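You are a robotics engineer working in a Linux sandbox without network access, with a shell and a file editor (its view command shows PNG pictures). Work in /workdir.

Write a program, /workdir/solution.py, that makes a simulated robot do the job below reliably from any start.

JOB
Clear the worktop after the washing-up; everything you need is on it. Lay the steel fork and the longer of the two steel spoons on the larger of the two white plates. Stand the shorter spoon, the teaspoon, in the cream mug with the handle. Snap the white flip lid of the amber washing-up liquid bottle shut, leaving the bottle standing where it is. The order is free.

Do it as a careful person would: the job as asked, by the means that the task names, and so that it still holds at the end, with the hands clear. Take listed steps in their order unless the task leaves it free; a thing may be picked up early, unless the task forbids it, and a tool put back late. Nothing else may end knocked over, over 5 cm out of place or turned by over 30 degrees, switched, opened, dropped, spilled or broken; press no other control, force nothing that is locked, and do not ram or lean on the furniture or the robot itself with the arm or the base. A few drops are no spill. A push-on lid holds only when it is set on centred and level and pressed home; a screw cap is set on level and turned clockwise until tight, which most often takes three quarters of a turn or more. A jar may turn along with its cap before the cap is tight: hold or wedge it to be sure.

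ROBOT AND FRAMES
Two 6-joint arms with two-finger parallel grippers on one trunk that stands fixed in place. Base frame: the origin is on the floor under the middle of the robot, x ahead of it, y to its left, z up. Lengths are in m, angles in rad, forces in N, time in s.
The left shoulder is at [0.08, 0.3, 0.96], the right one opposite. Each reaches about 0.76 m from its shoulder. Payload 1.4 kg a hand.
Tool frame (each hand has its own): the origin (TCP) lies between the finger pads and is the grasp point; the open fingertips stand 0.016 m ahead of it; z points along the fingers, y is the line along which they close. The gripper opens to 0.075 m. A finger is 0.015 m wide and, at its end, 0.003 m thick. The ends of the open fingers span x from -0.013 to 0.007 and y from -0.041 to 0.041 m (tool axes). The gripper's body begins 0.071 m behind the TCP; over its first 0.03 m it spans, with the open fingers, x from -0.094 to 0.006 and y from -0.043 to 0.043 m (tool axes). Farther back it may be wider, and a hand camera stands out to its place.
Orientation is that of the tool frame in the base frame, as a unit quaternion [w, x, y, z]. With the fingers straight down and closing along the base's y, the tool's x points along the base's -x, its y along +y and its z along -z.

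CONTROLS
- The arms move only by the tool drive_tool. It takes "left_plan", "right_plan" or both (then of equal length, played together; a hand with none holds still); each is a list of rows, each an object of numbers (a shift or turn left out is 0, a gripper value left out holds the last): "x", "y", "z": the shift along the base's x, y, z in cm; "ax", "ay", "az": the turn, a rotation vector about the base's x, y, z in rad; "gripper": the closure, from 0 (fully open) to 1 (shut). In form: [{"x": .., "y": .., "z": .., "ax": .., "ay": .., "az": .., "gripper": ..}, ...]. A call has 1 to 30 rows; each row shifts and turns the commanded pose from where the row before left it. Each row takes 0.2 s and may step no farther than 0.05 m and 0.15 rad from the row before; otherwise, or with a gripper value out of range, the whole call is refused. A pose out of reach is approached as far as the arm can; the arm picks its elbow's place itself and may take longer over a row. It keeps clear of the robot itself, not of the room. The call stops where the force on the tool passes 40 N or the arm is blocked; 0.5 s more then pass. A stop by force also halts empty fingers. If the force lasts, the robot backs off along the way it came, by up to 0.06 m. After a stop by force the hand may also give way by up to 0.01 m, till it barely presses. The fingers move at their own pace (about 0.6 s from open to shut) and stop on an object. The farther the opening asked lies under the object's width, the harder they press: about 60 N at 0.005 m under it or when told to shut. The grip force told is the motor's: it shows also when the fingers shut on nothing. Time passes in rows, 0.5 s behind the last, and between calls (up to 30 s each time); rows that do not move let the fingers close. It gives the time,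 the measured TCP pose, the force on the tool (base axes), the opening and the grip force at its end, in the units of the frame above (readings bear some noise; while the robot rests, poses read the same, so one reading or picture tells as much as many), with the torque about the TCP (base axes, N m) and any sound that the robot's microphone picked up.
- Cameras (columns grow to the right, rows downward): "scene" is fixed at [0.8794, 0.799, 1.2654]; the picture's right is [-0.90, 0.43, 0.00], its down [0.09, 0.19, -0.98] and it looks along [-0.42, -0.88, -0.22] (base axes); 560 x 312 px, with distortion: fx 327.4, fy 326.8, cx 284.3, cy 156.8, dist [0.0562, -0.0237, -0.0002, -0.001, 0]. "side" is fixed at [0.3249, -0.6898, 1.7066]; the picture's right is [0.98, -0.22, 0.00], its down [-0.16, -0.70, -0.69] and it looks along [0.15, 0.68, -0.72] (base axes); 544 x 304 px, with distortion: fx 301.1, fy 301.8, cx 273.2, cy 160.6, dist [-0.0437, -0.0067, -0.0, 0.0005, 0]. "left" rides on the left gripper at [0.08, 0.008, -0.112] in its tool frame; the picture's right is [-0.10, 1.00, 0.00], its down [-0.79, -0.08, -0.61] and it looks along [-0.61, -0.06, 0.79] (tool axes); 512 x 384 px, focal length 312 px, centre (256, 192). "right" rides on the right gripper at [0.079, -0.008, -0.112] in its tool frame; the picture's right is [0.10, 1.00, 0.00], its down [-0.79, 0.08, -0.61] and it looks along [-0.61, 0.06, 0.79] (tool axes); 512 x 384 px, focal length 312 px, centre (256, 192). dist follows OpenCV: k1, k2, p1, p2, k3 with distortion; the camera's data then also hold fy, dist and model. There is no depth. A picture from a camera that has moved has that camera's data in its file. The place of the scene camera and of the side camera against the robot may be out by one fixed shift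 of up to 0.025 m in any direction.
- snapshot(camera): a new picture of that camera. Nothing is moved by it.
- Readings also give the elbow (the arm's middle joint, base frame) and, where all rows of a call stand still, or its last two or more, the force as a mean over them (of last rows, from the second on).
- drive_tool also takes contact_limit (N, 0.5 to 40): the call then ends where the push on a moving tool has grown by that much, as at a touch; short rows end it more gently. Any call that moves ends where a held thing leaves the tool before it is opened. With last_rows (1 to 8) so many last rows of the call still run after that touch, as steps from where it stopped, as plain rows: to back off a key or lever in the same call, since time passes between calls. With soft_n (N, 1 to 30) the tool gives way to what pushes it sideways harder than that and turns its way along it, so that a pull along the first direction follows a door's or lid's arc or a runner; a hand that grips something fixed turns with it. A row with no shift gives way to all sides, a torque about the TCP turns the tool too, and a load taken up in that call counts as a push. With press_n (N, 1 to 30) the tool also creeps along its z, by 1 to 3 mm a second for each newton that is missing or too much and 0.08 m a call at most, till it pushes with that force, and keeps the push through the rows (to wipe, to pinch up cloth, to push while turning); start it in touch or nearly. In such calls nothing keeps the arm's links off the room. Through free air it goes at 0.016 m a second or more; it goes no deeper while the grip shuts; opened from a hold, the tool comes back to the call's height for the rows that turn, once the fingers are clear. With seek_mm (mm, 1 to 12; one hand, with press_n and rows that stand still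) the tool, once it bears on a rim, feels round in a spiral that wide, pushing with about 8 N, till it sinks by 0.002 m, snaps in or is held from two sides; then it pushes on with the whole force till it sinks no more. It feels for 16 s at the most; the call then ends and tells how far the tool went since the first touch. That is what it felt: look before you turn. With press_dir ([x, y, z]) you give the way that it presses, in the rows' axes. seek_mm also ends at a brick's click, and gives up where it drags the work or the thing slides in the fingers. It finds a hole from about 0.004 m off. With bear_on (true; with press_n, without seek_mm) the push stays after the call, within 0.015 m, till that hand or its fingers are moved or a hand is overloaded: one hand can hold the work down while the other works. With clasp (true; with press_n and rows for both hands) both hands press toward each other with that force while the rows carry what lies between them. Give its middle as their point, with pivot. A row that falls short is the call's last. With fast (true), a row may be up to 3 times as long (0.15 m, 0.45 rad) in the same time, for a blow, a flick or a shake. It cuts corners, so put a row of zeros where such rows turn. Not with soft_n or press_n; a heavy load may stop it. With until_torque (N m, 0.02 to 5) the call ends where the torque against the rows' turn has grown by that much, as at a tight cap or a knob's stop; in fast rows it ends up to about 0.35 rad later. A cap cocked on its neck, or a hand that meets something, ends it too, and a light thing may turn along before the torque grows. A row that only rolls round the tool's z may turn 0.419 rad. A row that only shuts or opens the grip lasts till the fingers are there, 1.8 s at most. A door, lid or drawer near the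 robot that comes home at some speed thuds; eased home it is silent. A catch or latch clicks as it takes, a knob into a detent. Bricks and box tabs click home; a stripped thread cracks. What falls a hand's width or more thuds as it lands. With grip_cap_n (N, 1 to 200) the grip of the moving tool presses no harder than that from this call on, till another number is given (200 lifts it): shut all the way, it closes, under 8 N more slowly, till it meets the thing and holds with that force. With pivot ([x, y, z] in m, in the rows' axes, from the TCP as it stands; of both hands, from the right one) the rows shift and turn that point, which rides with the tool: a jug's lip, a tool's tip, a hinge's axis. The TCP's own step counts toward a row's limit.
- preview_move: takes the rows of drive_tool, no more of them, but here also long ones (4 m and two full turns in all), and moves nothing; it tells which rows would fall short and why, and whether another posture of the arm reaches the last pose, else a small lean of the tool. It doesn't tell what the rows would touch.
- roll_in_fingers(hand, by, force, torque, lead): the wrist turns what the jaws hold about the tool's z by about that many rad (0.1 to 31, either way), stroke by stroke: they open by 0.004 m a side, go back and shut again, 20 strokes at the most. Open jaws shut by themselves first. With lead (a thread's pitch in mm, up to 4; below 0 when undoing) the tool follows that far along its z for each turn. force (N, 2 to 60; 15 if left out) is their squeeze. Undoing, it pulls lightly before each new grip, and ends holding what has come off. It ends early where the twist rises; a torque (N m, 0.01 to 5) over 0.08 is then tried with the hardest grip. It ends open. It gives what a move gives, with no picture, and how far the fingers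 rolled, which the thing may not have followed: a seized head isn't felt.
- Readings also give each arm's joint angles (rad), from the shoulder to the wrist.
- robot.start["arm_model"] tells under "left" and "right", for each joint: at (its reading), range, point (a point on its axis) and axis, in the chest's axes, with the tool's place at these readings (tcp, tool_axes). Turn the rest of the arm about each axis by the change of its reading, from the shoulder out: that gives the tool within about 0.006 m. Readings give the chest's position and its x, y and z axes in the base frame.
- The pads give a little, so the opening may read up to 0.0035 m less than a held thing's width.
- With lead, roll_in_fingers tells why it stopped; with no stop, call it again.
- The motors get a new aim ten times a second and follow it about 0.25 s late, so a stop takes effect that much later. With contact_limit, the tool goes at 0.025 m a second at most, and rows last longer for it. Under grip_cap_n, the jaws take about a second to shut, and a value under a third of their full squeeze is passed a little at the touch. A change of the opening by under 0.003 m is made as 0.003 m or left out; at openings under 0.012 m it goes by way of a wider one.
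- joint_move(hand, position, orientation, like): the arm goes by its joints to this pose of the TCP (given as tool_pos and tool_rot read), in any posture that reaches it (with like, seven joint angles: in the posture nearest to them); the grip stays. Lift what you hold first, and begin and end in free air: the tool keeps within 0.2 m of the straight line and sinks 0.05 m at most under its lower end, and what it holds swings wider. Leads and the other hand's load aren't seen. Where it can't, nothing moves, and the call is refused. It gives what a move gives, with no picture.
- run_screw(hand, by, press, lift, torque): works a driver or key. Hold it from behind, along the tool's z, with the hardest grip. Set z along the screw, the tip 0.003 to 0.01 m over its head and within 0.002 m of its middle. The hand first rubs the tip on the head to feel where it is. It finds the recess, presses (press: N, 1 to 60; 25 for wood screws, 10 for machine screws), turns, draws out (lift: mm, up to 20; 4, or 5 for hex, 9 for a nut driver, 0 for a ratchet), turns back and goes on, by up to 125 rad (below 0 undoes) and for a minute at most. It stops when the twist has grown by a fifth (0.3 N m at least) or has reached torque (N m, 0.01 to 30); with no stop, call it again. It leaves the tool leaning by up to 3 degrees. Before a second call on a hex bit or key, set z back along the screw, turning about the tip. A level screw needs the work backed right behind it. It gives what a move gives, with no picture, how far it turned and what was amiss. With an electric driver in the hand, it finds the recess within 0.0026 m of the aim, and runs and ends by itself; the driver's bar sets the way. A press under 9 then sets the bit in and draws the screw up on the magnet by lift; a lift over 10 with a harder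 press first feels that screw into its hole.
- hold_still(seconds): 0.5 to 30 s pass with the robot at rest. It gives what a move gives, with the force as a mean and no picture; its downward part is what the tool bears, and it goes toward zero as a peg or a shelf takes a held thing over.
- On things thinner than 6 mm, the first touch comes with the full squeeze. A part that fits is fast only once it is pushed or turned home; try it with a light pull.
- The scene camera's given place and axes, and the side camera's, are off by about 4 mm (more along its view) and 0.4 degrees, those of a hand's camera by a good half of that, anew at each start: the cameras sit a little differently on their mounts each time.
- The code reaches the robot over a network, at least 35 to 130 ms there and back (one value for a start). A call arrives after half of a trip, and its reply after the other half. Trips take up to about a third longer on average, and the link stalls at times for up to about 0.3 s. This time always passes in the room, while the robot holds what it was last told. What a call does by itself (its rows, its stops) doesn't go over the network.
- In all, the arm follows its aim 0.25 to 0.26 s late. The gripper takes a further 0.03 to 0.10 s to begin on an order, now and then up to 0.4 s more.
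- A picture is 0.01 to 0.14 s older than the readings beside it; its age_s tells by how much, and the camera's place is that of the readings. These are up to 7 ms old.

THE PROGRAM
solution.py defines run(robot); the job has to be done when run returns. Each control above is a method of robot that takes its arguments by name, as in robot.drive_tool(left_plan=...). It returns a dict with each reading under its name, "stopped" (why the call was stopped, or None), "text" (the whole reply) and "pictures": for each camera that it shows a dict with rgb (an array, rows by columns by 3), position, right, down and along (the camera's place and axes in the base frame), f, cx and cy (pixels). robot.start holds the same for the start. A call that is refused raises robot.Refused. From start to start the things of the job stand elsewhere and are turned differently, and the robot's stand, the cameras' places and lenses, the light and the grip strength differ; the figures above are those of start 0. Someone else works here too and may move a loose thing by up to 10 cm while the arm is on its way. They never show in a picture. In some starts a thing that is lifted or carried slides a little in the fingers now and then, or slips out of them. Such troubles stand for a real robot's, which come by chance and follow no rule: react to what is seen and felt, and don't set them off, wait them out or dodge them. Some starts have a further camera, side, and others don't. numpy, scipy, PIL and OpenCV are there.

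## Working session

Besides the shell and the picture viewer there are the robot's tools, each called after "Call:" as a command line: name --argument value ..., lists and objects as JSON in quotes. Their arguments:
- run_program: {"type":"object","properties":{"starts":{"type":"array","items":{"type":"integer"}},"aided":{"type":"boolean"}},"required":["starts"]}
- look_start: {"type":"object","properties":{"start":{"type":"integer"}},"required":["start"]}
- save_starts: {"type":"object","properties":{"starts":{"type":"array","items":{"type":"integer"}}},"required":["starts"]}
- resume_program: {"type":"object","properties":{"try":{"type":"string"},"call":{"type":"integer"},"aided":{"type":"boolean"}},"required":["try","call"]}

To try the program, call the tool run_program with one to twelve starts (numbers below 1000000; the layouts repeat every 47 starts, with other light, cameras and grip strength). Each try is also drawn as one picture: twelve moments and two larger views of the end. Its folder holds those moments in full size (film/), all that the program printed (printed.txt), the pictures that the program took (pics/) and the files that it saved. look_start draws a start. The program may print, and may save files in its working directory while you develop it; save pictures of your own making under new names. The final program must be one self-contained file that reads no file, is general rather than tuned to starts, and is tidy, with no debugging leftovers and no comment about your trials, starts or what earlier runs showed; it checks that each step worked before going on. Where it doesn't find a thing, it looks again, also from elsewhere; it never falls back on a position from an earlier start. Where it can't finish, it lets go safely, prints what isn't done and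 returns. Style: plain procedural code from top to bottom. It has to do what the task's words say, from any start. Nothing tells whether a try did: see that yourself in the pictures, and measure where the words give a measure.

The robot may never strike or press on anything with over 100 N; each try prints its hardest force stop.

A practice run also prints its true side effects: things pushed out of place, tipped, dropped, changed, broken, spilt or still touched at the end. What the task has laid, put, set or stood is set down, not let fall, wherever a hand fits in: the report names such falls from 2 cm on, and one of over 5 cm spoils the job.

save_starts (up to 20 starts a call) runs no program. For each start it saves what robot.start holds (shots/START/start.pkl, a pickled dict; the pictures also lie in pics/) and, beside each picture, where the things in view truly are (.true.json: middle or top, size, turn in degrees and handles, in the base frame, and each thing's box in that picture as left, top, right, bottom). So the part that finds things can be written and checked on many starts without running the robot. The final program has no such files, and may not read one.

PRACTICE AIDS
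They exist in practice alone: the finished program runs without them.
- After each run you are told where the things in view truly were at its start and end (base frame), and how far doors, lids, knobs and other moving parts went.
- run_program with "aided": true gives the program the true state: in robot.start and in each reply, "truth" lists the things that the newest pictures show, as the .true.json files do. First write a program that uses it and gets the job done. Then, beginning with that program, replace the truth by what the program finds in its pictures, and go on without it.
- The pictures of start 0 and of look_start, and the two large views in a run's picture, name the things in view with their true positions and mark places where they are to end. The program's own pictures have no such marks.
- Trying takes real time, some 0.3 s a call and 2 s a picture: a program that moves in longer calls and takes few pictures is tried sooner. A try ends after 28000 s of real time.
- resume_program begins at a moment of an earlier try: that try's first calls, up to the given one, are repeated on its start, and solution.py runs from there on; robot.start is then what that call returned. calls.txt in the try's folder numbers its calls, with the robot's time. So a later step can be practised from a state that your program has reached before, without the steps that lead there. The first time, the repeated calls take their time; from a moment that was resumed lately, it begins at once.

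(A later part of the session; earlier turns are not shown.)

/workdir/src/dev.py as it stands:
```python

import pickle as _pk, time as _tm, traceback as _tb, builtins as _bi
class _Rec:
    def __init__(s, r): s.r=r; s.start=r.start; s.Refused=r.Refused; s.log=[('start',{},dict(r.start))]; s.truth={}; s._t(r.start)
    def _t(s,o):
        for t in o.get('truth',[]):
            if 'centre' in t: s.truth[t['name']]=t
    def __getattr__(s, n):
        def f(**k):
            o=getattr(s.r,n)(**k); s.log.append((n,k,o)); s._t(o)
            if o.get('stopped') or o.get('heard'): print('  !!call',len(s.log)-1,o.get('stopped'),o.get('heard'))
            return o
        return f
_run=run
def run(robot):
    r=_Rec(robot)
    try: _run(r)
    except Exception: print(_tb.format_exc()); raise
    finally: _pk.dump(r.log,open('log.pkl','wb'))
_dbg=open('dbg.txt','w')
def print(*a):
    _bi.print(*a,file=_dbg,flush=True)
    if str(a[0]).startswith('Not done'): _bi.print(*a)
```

```bash
cd /workdir && ls && wc -l src/*.py && cat mk.sh && cat src/p1_arm.py
```

```text
__pycache__
ba0.py
ba1.py
ba2.py
ba3.py
dry.py
ed.py
exp1.py
exp2.py
fm.py
kin.py
mk.sh
off.py
ov.py
ov2.py
ov3.py
pics
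runs
sheet.py
shots
solution.py
src
src_old1
start0
summ.py
t1.py
t10.py
t11.py
t12.py
t13.py
t14.py
t15.py
t16.py
t17.py
t18.py
t19.py
t2.py
t20.py
t21.py
t22.py
t3.py
t4.py
t5.py
t6.py
t7.py
t8.py
t9.py
v
view.py
   30 src/dbg.py
   23 src/dev.py
  284 src/p1_arm.py
  191 src/p2_views.py
  117 src/p3_solids.py
  168 src/p4_cutlery.py
  136 src/p5_ways.py
  102 src/p6_things.py
  260 src/p7_handling.py
  147 src/p8_lid.py
   26 src/p9_run.py
   37 src/x_lid.py
   39 src/x_pick.py
   27 src/x_survey.py
 1587 total
#!/bin/sh
# ./mk.sh [x files]: debug build; ./mk.sh final: tidy build
cd /workdir
if [ "$1" = final ]; then cat src/p*.py | grep -v '#DBG' > solution.py; else cat src/p*.py src/dbg.py "$@" src/dev.py > solution.py; fi
python -m py_compile solution.py; python -m pyflakes solution.py 2>/dev/null | head
"""Clear the worktop: fork and spoon onto the dinner plate, teaspoon into the mug, flip lid shut.

The arms' readings are some degrees off, so every hand-camera picture is tied to the earlier ones
by the speckle of the worktop, and all poses are corrected by what those ties tell.
"""
import cv2
import numpy as np
from scipy import ndimage
from scipy.spatial import KDTree
from scipy.spatial.transform import Rotation

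HANDS = ("left", "right")
SIDE = {"left": 1.0, "right": -1.0}
JOINTS = [0, 1, 3, 4, 5, 6]
REST_POSTURE = np.array([0.0, 0.14, 2.065, 0.935, 1.57, 0.0])
JOINT_OFFSETS = np.radians([0.4, 0.3, 0.4, 3.0, 2.0, 2.2])
UP = np.array([0.0, 0.0, 1.0])
TOP = 0.9
FULL_WIDTH = 0.075
FINGERTIP = np.array([0.002, 0.0, 0.016])


# ---------------------------------------------------------------- geometry

def turn(vector):
    """Rotation matrices from rotation vectors."""
    vector = np.asarray(vector, float)
    return Rotation.from_rotvec(vector.reshape(-1, 3)).as_matrix().reshape(vector.shape + (3,))


def turn_vector(matrix):
    return Rotation.from_matrix(matrix).as_rotvec()


def apply(matrix, vector):
    return np.einsum("...ij,...j->...i", matrix, vector)


def norm(vector):
    return np.linalg.norm(vector, axis=-1)


def level(angle):
    """Level unit vectors with the given headings."""
    return np.stack([np.cos(angle), np.sin(angle), np.zeros_like(angle)], -1)


def heading(vector):
    return np.arctan2(vector[..., 1], vector[..., 0])


def wrap(angle):
    return (angle + np.pi) % (2 * np.pi) - np.pi


def cross_matrix(vector):
    return np.cross(np.eye(3), vector[..., None, :])


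def combinations(*choices):
    return [grid.ravel() for grid in np.meshgrid(*choices, indexing="ij")]


def frame(place, axes=np.eye(3)):
    """Frames, as 4 x 4 matrices, from their places and axes."""
    shape = np.broadcast_shapes(np.shape(place)[:-1], axes.shape[:-2])
    frames = np.tile(np.eye(4), shape + (1, 1))
    frames[..., :3, :3], frames[..., :3, 3] = axes, place
    return frames


def parts(frames):
    return frames[..., :3, 3], frames[..., :3, :3]


def carried(frames, points):
    """Where a list of points, given in a frame's own axes, lies for each of the frames."""
    return apply(frames[..., None, :3, :3], points) + frames[..., None, :3, 3]


def raised(frames, height):
    return frame(height * UP) @ frames


def backed(frames, distance):
    return frames @ frame(-distance * UP)


def tool_axes(ahead, tilt, bank=0.0):
    """Tool orientation with the camera behind, the fingers tilted ahead and banked to the left."""
    ahead, tilt, bank = np.broadcast_arrays(ahead, tilt, bank)
    return (turn(ahead[..., None] * UP) @ turn(bank[..., None] * [1.0, 0, 0])
            @ turn(tilt[..., None] * [0, -1.0, 0]) @ np.diag([-1.0, 1.0, -1.0]))


# ---------------------------------------------------------------- the arms

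def read_pose(readings, hand):
    w, x, y, z = readings[hand + "_tool_rot"]
    return np.array(readings[hand + "_tool_pos"]), Rotation.from_quat([x, y, z, w]).as_matrix()


def picture_axes(picture):
    axes = np.column_stack([picture["right"], picture["down"], picture["along"]])
    return Rotation.from_matrix(axes).as_matrix()


def forward(arm, joints):
    """Tool place and axes, and a point and the axis of each joint, at the given joint readings."""
    axes, shift, points, pins = np.eye(3), np.zeros(joints.shape[:-1] + (3,)), [], []
    for k, (point, pin) in enumerate(zip(arm["points"], arm["pins"])):
        points.append(axes @ point + shift)
        axes = axes @ turn((joints[..., k, None] - arm["at"][k]) * pin)
        pins.append(axes @ pin)
        shift = points[-1] - axes @ point
    return axes @ arm["tcp"] + shift, axes @ arm["axes"], np.stack(points, -2), np.stack(pins, -2)


def link_angles(arm, place, axes):
    """Closed-form angles between the links for a tool pose."""
    upper, fore, short = arm["lengths"]
    wrist = place + axes @ arm["wrist"]
    swing = heading(wrist - arm["points"][0])
    out, fingers = level(swing), axes[..., 2]
    pitch = np.arctan2(-fingers[..., 2], (fingers * out).sum(-1))
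    yaw = np.arcsin(np.clip((fingers * level(swing + np.pi / 2)).sum(-1), -1, 1))
    normal = np.sin(pitch)[..., None] * out + np.cos(pitch)[..., None] * UP
    roll = np.arctan2((axes[..., 1] * normal).sum(-1), -(axes[..., 0] * normal).sum(-1))
    reach = ((wrist - arm["points"][0]) * out).sum(-1) - arm["offset"] - short * np.cos(pitch)
    rise = wrist[..., 2] - arm["points"][1, 2] + short * np.sin(pitch)
    bend = np.arccos(np.clip((reach**2 + rise**2 - upper**2 - fore**2) / (2 * upper * fore), -1, 1))
    lift = np.arctan2(-rise, reach) - np.arctan2(fore * np.sin(bend), upper + fore * np.cos(bend))
    return np.stack([swing, lift, bend, pitch - lift - bend, yaw, roll], -1)


def describe_arm(start, hand):
    model, chest = start["arm_model"][hand], np.array(start["chest position"])
    points, pins = np.array(model["point"])[JOINTS] + chest, np.array(model["axis"])[JOINTS]
    arm = {"at": np.array(model["at"])[JOINTS], "range": np.array(model["range"])[JOINTS],
           "points": points, "pins": pins / norm(pins)[:, None], "tcp": model["tcp"] + chest,
           "axes": Rotation.from_matrix(np.transpose(model["tool_axes"])).as_matrix()}
    wrist = points[5] + pins[5] * ((points[4] - points[5]) @ pins[5])
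    arm["wrist"] = (wrist - arm["tcp"]) @ arm["axes"]
    arm["lengths"] = norm(np.array([points[2], points[3], wrist]) - points[1:4])
    arm["offset"] = norm((points[1] - points[0])[:2])
    arm["angles"] = link_angles(arm, arm["tcp"], arm["axes"])
    nudged = link_angles(arm, *forward(arm, arm["at"] + 0.05 * np.eye(6))[:2])
    arm["signs"] = np.sign(np.diag(nudged - arm["angles"]))
    arm["rest_shifts"] = joint_modes(arm, REST_POSTURE)[0][:3]
    place, axes = read_pose(start, hand)
    picture = start["pictures"][hand]
    arm["camera"] = (picture["position"] - place) @ axes
    arm["camera_axes"] = axes.T @ picture_axes(picture)
    arm["aim"] = inverse(arm, place, axes)[0]
    return arm


def inverse(arm, place, axes):
    """Joint readings for a read tool pose, and the angle left to the nearest limit."""
    angles = link_angles(arm, place, axes)
    joints = arm["at"] + arm["signs"] * (angles - arm["angles"])
    slack = np.minimum(joints - arm["range"][:, 0], arm["range"][:, 1] - joints).min(-1)
    return joints, np.minimum(slack, 0.5 * (angles[..., 2] - 0.05))


def joint_modes(arm, joints):
    """Shift and turn of the tool by typical joint offsets and by the joints' sag under weight."""
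    place, axes, points, pins = forward(arm, joints)
    moves = np.concatenate([np.cross(pins, place[..., None, :] - points), pins], -1)
    moves = np.swapaxes(moves, -1, -2)
    hand = place + axes @ (0.85 * arm["wrist"])
    lever = np.cross(pins, hand[..., None, :] - points)[..., None, :, 2]
    return np.concatenate([moves * JOINT_OFFSETS, 0.03 * moves * lever], -1), axes


def error_modes(arm, joints):
    """Shift and turn of the tool by one standard deviation of each fault that an arm may have.
    The arm is set up so that its joints' faults leave the tool's place right in the rest posture."""
    moves, axes = joint_modes(arm, joints)
    moves[..., :3, :] -= arm["rest_shifts"]
    none = np.zeros_like(axes)
    return np.concatenate([moves, np.concatenate([0.002 * axes, none], -2),
                           np.concatenate([none, 0.005 * axes], -2),
                           np.concatenate([none + 0.0015 * np.eye(3), none], -2)], -1)


def local_error(joints, others):
    """Covariance of the part of the error that only similar postures share."""
    likeness = np.exp(-0.5 * (norm(joints[..., None, :] - others) / 0.6) ** 2)
    return likeness[..., None] * np.repeat([0.0008, 0.003], 3) ** 2


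def pose_error(job, hand, joints):
    """Expected shift and turn from the read tool pose to the true one."""
    arm = job["arms"][hand]
    if "faults" not in arm:
        return np.zeros_like(joints)
    local = (local_error(joints, arm["postures"]) * arm["weights"]).sum(-2)
    return error_modes(arm, joints) @ arm["faults"] + local


def true_tool(job, hand, joints):
    place, axes = forward(job["arms"][hand], joints)[:2]
    error = pose_error(job, hand, joints)
    return frame(place + error[..., :3], turn(error[..., 3:]) @ axes)


def joints_for(job, hand, tools):
    """Joint readings that bring the tool truly to the given frames, and their slack."""
    arm, (place, axes) = job["arms"][hand], parts(tools)
    joints, slack = inverse(arm, place, axes)
    for _ in range(2):
        error = pose_error(job, hand, joints)
        joints, slack = inverse(arm, place - error[..., :3], turn(-error[..., 3:]) @ axes)
    return joints, slack


def joints_now(job, hand):
    return inverse(job["arms"][hand], *read_pose(job["now"], hand))[0]


def tool_now(job, hand):
    return true_tool(job, hand, joints_now(job, hand))


def drive(job, hand, rows):
    """Play rows for one hand; tell whether they ran to their end."""
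    for first in range(0, len(rows), 30):
        job["now"] = job["robot"].drive_tool(**{hand + "_plan": rows[first:first + 30]})
        job["clicks"] += "click" in str(job["now"].get("heard"))
        if job["now"]["stopped"]:
            job["arms"][hand]["aim"] = joints_now(job, hand)
            return False
    return True


def follow(job, hand, postures, step):
    """Command one set of joint readings after another, easing in and out, in rows of at most a step."""
    arm = job["arms"][hand]
    path = np.concatenate(np.linspace([arm["aim"], *postures[:-1]], postures, 5, axis=1))
    places, axes = forward(arm, path)[:2]
    efforts = np.max([norm(np.diff(places, axis=0)), np.abs(np.diff(path, axis=0)).max(-1) / 6,
                      norm(turn_vector(axes[1:] @ np.swapaxes(axes[:-1], 1, 2))) / 4], axis=0)
    done = np.r_[0, np.cumsum(efforts + 1e-9)]
    count = np.arange(int(done[-1] / step) + 4)
    pace = np.cumsum(np.min([count / 2, (count[::-1] + 1) / 4, np.ones(len(count))], axis=0))
    marks = np.column_stack([np.interp(pace / pace[-1], done / done[-1], joint) for joint in path.T])
    places, axes = forward(arm, marks)[:2]
    steps = np.hstack([100 * np.diff(places, axis=0),
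                       turn_vector(axes[1:] @ np.swapaxes(axes[:-1], 1, 2))])
    arm["aim"] = path[-1]
    return drive(job, hand, [dict(zip(("x", "y", "z", "ax", "ay", "az"), row)) for row in steps.tolist()])


def move_to(job, hand, tool, step=0.015):
    """Drive the tool straight to a true frame."""
    (here, facing), (place, axes) = parts(true_tool(job, hand, job["arms"][hand]["aim"])), parts(tool)
    share = np.linspace(0.1, 1, 10)[:, None]
    way = frame(here + share * (place - here), turn(share * turn_vector(axes @ facing.T)) @ facing)
    return follow(job, hand, joints_for(job, hand, way)[0], step)


def shift(job, hand, offset, step=0.008):
    """Shift the commanded pose without turning it."""
    return move_to(job, hand, frame(offset) @ true_tool(job, hand, job["arms"][hand]["aim"]), step)


def creep(job, hand, tool):
    """Slowly command as much more as the soft joints stand away from a true frame nearby."""
    rest = joints_for(job, hand, tool)[0] - joints_now(job, hand)
    return follow(job, hand, [job["arms"][hand]["aim"] + rest], 0.005)


def settle(job, hand, tool, fine=0.0015, near=0.008):
    """Make up for what the soft joints have left of the way to a true frame; tell whether it is near."""
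    for _ in range(3):
        if fine < norm(parts(tool_now(job, hand) - tool)[0]) < 0.03:
            creep(job, hand, tool)
    return norm(parts(tool_now(job, hand) - tool)[0]) < near


def set_width(job, hand, width):
    drive(job, hand, [{"gripper": 1 - width / FULL_WIDTH}, {}])
    return job["now"][hand + "_width"]
```

```bash
cd /workdir && cat src/p2_views.py src/p3_solids.py
```

```text
# ---------------------------------------------------------------- pictures and their true poses

MAP_CORNER = np.array([0.26, -0.8])
MAP_SIZE = (0.6, 1.6)
PATCH = 20
FINGER_CORNERS = np.array([[0.007, -0.001, 0.018], [0.007, 0.004, 0.018], [-0.013, 0.0, 0.018],
                           [0.01, 0.022, -0.045], [0.01, 0.024, -0.07], [0.01, -0.001, -0.07],
                           [-0.09, -0.001, -0.04]])


def project(view, points):
    seen = (points - view["place"].astype(points.dtype)) @ view["axes"].astype(points.dtype)
    return view["centre"] + view["f"] * seen[..., :2] / np.maximum(seen[..., 2:], 1e-3)


def rays(view, pixels):
    flat = (np.asarray(pixels, float) - view["centre"]) / view["f"]
    return np.concatenate([flat, np.ones_like(flat[..., :1])], -1) @ view["axes"].T


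def onto_level(view, pixels, height):
    ways = rays(view, pixels)
    return view["place"] + ways * (height - view["place"][2]) / ways[..., 2:]


def sample(image, pixels):
    """Bilinear values of an image at any array of pixels, zero outside it."""
    flat = np.asarray(pixels, np.float32).reshape(-1, 2)
    padded = np.concatenate([flat, np.zeros((-len(flat) % 1024, 2), np.float32)])
    values = cv2.remap(image, padded.reshape(-1, 1024, 2), None, cv2.INTER_LINEAR)
    return values.reshape(len(padded), -1)[:len(flat)].reshape(pixels.shape[:-1] + image.shape[2:])


def map_points(height, cell):
    """A level grid of points over the worktop."""
    cells = np.indices([round(size / cell) for size in MAP_SIZE]).transpose(1, 2, 0)
    flat = MAP_CORNER + cell * cells
    return np.dstack([flat, np.full(flat.shape[:2], height)]).astype(np.float32)


def free_of_fingers(arm, view, width):
    """Mask of the pixels that the hand's own fingers leave free."""
    mask = np.full(view["rgb"].shape[:2], 255, np.uint8)
    mounted = dict(view, place=arm["camera"], axes=arm["camera_axes"])
    for side in (-1, 1):
        corners = project(mounted, (FINGER_CORNERS + [0, width / 2, 0]) * [1, side, 1])
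        cv2.fillConvexPoly(mask, cv2.convexHull(corners.astype(np.int32)), 0)
    mask[290:] = 0
    return cv2.erode(mask, np.ones((11, 11), np.uint8))


def speckle(view):
    """The worktop's fine texture as seen from above, in millimetre cells; zero where unseen."""
    points = map_points(TOP, 0.001)
    pixels = project(view, points)
    shade = sample(view["shade"], pixels)
    coarseness = ((points - view["place"]) ** 2).sum(-1) / (view["place"][2] - TOP) / view["f"]
    bare = (sample(view["free"], pixels) == 255) & (coarseness < 0.003)
    if bare.any():
        bare &= cv2.GaussianBlur(shade, (0, 0), 2) < np.percentile(shade[bare], 20) + 0.55
    bare = cv2.erode(bare.astype(np.uint8), np.ones((15, 15), np.uint8))
    grain = cv2.GaussianBlur(shade, (0, 0), 0.8) - cv2.GaussianBlur(shade, (0, 0), 3)
    view["speckle"] = (np.clip(800 * grain, -120, 120) * bare).astype(np.int8)
    view["patches"] = cv2.blur(255 * bare, (2 * PATCH, 2 * PATCH))[::25, ::25] > 180


def match_speckle(new, old, reach):
    """Pixels of two views that show the same spots of the worktop."""
    cells, wide = [], PATCH + reach
    for i, j in 25 * np.argwhere(new["patches"] & old["patches"]):
        area = old["speckle"][max(i - wide, 0):i + wide + 1, max(j - wide, 0):j + wide + 1]
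        if area.shape != (2 * wide + 1,) * 2:
            continue
        area = area.astype(np.float32)
        patch = new["speckle"][i - PATCH:i + PATCH + 1, j - PATCH:j + PATCH + 1].astype(np.float32)
        fit = cv2.matchTemplate(area, patch, cv2.TM_CCORR)
        fit /= np.linalg.norm(patch) * np.linalg.norm(area[reach:-reach, reach:-reach]) + 1
        u, v = np.unravel_index(fit.argmax(), fit.shape)
        if not (0 < u < 2 * reach and 0 < v < 2 * reach):
            continue
        peak, before, after = fit[u, v], fit[[u - 1, u], [v, v - 1]], fit[[u + 1, u], [v, v + 1]]
        fit[max(u - 4, 0):u + 5, max(v - 4, 0):v + 5] = 0
        if peak > max(0.3, 1.5 * fit.max()):
            fine = 0.5 * (before - after) / (before + after - 2 * peak - 1e-9)
            cells.append([[i, j], [i + u - reach + fine[0], j + v - reach + fine[1]]])
    spots = np.insert(MAP_CORNER + 0.001 * np.reshape(cells, (-1, 2, 2)), 2, TOP, axis=2)
    return project(new, spots[:, 0]), project(old["mapped"], spots[:, 1])


def place_camera(job, view):
    arm = job["arms"][view["hand"]]
    axes = turn(view["error"][3:]) @ view["read"][1]
    view["tool"] = view["read"][0] + view["error"][:3]
    view["place"], view["axes"] = view["tool"] + axes @ arm["camera"], axes @ arm["camera_axes"]


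def tie_equations(first, second, pixels, others):
    """Misfit of matched pixels, in standard deviations, and its slope by both views' errors."""
    spots = onto_level(first, pixels, TOP)
    ways, seen = spots - first["place"], (spots - second["place"]) @ second["axes"]
    lens = np.dstack([np.tile(np.eye(2), (len(seen), 1, 1)), -seen[:, :2] / seen[:, 2:]])
    lens = second["f"] / seen[:, 2, None, None] * lens @ second["axes"].T
    along = lens @ (np.eye(3) - (ways / ways[:, 2:])[:, :, None] * UP)
    slope = np.dstack([along, -along @ cross_matrix(spots - first["tool"]),
                       -lens, lens @ cross_matrix(spots - second["tool"])])
    noise = 0.35 * np.hypot(1, norm(ways) / norm(seen))[:, None]
    return (project(second, spots) - others) / noise, slope / noise[:, :, None]


def error_prior(job):
    """Inverse covariance of the errors of all views."""
    views = job["views"]
    modes, joints = (np.array([view[key] for view in views]) for key in ("modes", "joints"))
    same_arm = np.array([[a["hand"] == b["hand"] for b in views] for a in views])
    shared = np.einsum("aik,bjk->abij", modes, modes)
    shared += local_error(joints, joints)[..., None] * np.eye(6)
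    cover = (shared * same_arm[..., None, None]).transpose(0, 2, 1, 3).reshape(6 * len(views), -1)
    return np.linalg.inv(cover + np.diag(np.tile(np.repeat([0.0005, 0.002], 3) ** 2, len(views))))


def adjust(job):
    """Fit the errors of all views to their ties, and each arm's faults to those errors."""
    views, prior = job["views"], error_prior(job)
    errors = np.concatenate([view["error"] for view in views])
    for tolerance in (30, 10, 4, 2):
        normal, pull = prior.copy(), prior @ errors
        for a, b, pixels, others in job["ties"]:
            misfit, slope = tie_equations(views[a], views[b], pixels, others)
            weighted = (slope / (1 + (norm(misfit) / tolerance) ** 2)[:, None, None]).reshape(-1, 12)
            both = np.r_[6 * a:6 * a + 6, 6 * b:6 * b + 6]
            normal[np.ix_(both, both)] += weighted.T @ slope.reshape(-1, 12)
            pull[both] += weighted.T @ misfit.ravel()
        errors = errors - np.linalg.solve(normal, pull)
        for view, error in zip(views, errors.reshape(-1, 6)):
            view["error"] = error
            place_camera(job, view)
    weights = (prior @ errors).reshape(-1, 6)
    for hand, arm in job["arms"].items():
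        own = [k for k, view in enumerate(views) if view["hand"] == hand]
        if own:
            arm["postures"], arm["weights"] = np.array([views[k]["joints"] for k in own]), weights[own]
            arm["faults"] = sum(weights[k] @ views[k]["modes"] for k in own)


def sort_colours(job, view):
    """Masks of the colours that things are known by, judged against the worktop's colour, and
    tints in which a step of 255 sets a thing off from its background."""
    tones = np.log(cv2.GaussianBlur(view["rgb"].astype(np.float32), (0, 0), 1) + 10)
    bare = map_points(TOP, 0.025)[view["patches"]]
    known = job["arms"][view["hand"]].setdefault("tones", [])
    if len(bare):
        known.append(np.median(sample(tones, project(view, bare)), axis=0))
    red, light, blue = np.moveaxis(tones - np.median(known or [[4.5] * 3], axis=0), -1, 0)
    red, yellow = red - light, light - blue
    masks = {"bare": (light < 0.3) & (np.abs(red) < 0.08) & (np.abs(yellow) < 0.12),
             "white": light > 0.55,
             "cream": (light > -0.2) & (np.abs(red - 0.03) < 0.08) & (np.abs(yellow - 0.26) < 0.14),
             "amber": (red > 0.11) & (yellow > 0.35),
             "teal": (red < -0.2) & (np.abs(yellow) < 0.2)}
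    view.update({name: np.uint8(mask) * view["free"] for name, mask in masks.items()})
    view.update(lighter=np.int16(255 * light / 0.35), yellower=np.int16(255 * yellow / 0.12))


def look(job, hand):
    """Take a picture with a hand's camera and work out from where it was truly taken."""
    picture, arm = job["robot"].snapshot(camera=hand)["pictures"][hand], job["arms"][hand]
    axes = picture_axes(picture) @ arm["camera_axes"].T
    read = (picture["position"] - axes @ arm["camera"], axes)
    joints, rgb = inverse(arm, *read)[0], np.ascontiguousarray(picture["rgb"], np.uint8)
    view = {"hand": hand, "rgb": rgb, "read": read, "joints": joints, "f": float(picture["f"]),
            "centre": np.float32([picture["cx"] - 0.5, picture["cy"] - 0.5]),
            "shade": np.log(cv2.cvtColor(rgb, cv2.COLOR_RGB2GRAY).astype(np.float32) + 10),
            "modes": error_modes(arm, joints), "error": pose_error(job, hand, joints)}
    view["free"] = free_of_fingers(arm, view, job["now"][hand + "_width"])
    place_camera(job, view)
    speckle(view)
    views, tied = job["views"], 0
    overlaps = [(view["patches"] & old["patches"]).sum() for old in views]
    for k in np.argsort(overlaps)[::-1][:8]:
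        pixels, others = match_speckle(view, views[k], 28)
        if len(pixels) >= 4 and tied < 4:
            job["ties"].append((len(views), k, pixels, others))
            tied += 1
    views.append(view)
    adjust(job)
    speckle(view)
    sort_colours(job, view)
    view["mapped"] = {key: view[key] for key in ("place", "axes", "centre", "f")}
    return view



# ---------------------------------------------------------------- finding plate, mug and bottles

ROLL_AXIS = 0.009
PLATE_RADIUS, PLATE_RIM = 0.135, 0.024
MUG_RADIUS, MUG_RIM, MUG_FLOOR = 0.04, 0.096, 0.007
BOTTLE_SECTIONS = [(0.015, 0.038, 0.026), (0.115, 0.038, 0.026), (0.128, 0.038, 0.026),
                   (0.14, 0.037, 0.025), (0.156, 0.032, 0.022), (0.172, 0.021, 0.016)]
# Colour and tint of each thing and points of its silhouette: angle from the side that faces the camera
# in degrees, height, and the long and the short radius there.
SILHOUETTES = {
    "plate": ("white", "lighter", [(a, PLATE_RIM, PLATE_RADIUS, PLATE_RADIUS) for a in range(0, 360, 10)]),
    "mug": ("cream", "yellower", [(a, MUG_RIM, MUG_RADIUS, MUG_RADIUS) for a in range(90, 271, 20)]
            + [(a, z, MUG_RADIUS, MUG_RADIUS) for a in (-80, 80) for z in (0.015, 0.04, 0.06, 0.085)]
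            + [(a, 0.003, 0.038, 0.038) for a in range(-60, 61, 20)]),
    "bottle": ("amber", "yellower", [(a, *section) for a in (-90, 90) for section in BOTTLE_SECTIONS]
               + [(a, 0.004, 0.037, 0.025) for a in (-40, 0, 40)])}
MUG_HANDLE = np.array([[0.058, 0, 0.03], [0.07, 0, 0.045], [0.072, 0, 0.06], [0.06, 0, 0.078]])
SPRAY_LABEL = np.array([[0.055 * np.sin(a), -0.029 * np.cos(a), z] for a in np.linspace(-1, 1, 7)
                        for z in (0.012, 0.022, 0.055, 0.094)])


def climb(score, starts, steps, rounds):
    """Improve each of several parameter sets by trying steps in one or two parameters at a time."""
    moves = np.stack(combinations(*[[0, -1, 1] if step else [0] for step in steps]), -1)
    moves = moves[np.abs(moves).sum(-1) <= 2] * steps
    for _ in range(rounds):
        tried = starts[:, None] + moves
        scores = score(tried.reshape(-1, len(steps))).reshape(len(starts), -1)
        starts = tried[np.arange(len(starts)), scores.argmax(-1)]
        if not scores.argmax(-1).any():
            break
    return starts, scores.max(-1)


def laid_at(points, poses):
    """Points of a thing at poses of x, y, heading, lift, slope and roll, in the base frame."""
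    x, y, facing, lift, slope, roll = (np.float32(column).reshape(column.shape + (1,) * (points.ndim - 1))
                                       for column in np.moveaxis(poses, -1, 0))
    along, across, height = np.moveaxis(np.float32(points - ROLL_AXIS * UP), -1, 0)
    across, height = across * np.cos(roll) - height * np.sin(roll), across * np.sin(roll) + height * np.cos(roll)
    cos, sin = np.cos(facing), np.sin(facing)
    return np.stack([x + along * cos - across * sin, y + along * sin + across * cos,
                     TOP + ROLL_AXIS + lift + height + slope * along], -1)


def flat_poses(places, facings):
    return np.column_stack([places[:, :2], facings, np.zeros((len(places), 3))])


def colour_share(views, colour, points):
    """How often each point is seen in a colour, near views counting most; 0 where none sees it."""
    total, weight = 0, 1.0
    for view in views:
        pixels, nearness = project(view, points), norm(points - np.float32(view["place"])) ** -2
        total += nearness * sample(view[colour], pixels)
        weight += nearness * sample(view["free"], pixels)
    return total / weight


def silhouette_scores(views, name, poses, band, by_tint=False):
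    """How much of a thing's silhouette has its colour or tint inside and not outside, at each pose."""
    colour = SILHOUETTES[name][1 if by_tint else 0]
    angle, height, long, short = np.transpose(SILHOUETTES[name][2])
    middles, total, weight = laid_at(height[:, None] * UP, poses), 0, 1.0
    for view in views:
        sight = view["place"] - middles[:, :1]
        out = heading(sight) + np.radians(angle)
        radius = np.hypot(long * np.cos(out - poses[:, 2:3]), short * np.sin(out - poses[:, 2:3]))
        inner, outer = (project(view, middles + (radius + step)[..., None] * level(out))
                        for step in (-band, band))
        seen = (sample(view["free"], inner) & sample(view["free"], outer) == 255) / norm(sight) ** 2
        total += seen * np.clip(sample(view[colour], inner) / 255 - sample(view[colour], outer) / 255, -1, 1)
        weight += seen
    return (total / weight).mean(-1)


def poses_near(near, reach, facings):
    """Poses on a centimetre grid within reach of a place."""
    spots = map_points(TOP, 0.01).reshape(-1, 3)[:, :2]
    spots = spots[norm(spots - near[:2]) < reach]
    pick, facing = combinations(np.arange(len(spots)), facings)
    return flat_poses(spots[pick], facing)


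def refine_solid(views, name, poses, by_tint=False):
    """The best poses near the given ones, and their scores."""
    for band in (0.006, 0.003, 0.002):
        steps = band / 3 * np.array([1, 1, 100 * (name == "bottle"), 0, 0, 0])
        poses, scores = climb(lambda tried: silhouette_scores(views, name, tried, band, by_tint), poses, steps, 8)
    return poses, scores


def find_solid(views, name, near, reach):
    """The pose within reach of a place at which a thing's silhouette fits best, and its score."""
    poses = poses_near(near, reach, np.radians([0, 60, 120] if name == "bottle" else [0]))
    best = np.argsort(-silhouette_scores(views, name, poses, 0.01))[:8]
    poses, scores = refine_solid(views, name, poses[best])
    return poses[scores.argmax()], scores.max()


def find_mug_handle(views, mug):
    """The places round the mug that its handle may take up, as far as the views tell."""
    poses = mug + np.linspace(0, 2 * np.pi, 48, endpoint=False)[:, None] * [0, 0, 1, 0, 0, 0]
    handles = laid_at(MUG_HANDLE, poses)
    shares = colour_share(views, "cream", handles).mean(-1)
    return handles[shares >= 0.8 * shares.max(), -1]


def find_spray(views):
    """Pose of the spray bottle, known by its teal label, and its score."""
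    def scores_at(tried):
        return colour_share(views, "teal", laid_at(SPRAY_LABEL, tried)).mean(-1)
    poses = poses_near(np.zeros(2), 2.0, np.radians([-135, -90, -45]))
    poses, scores = climb(scores_at, poses[[scores_at(poses).argmax()]], [0.003, 0.003, 0.1, 0, 0, 0], 8)
    return poses[0], scores[0]
```

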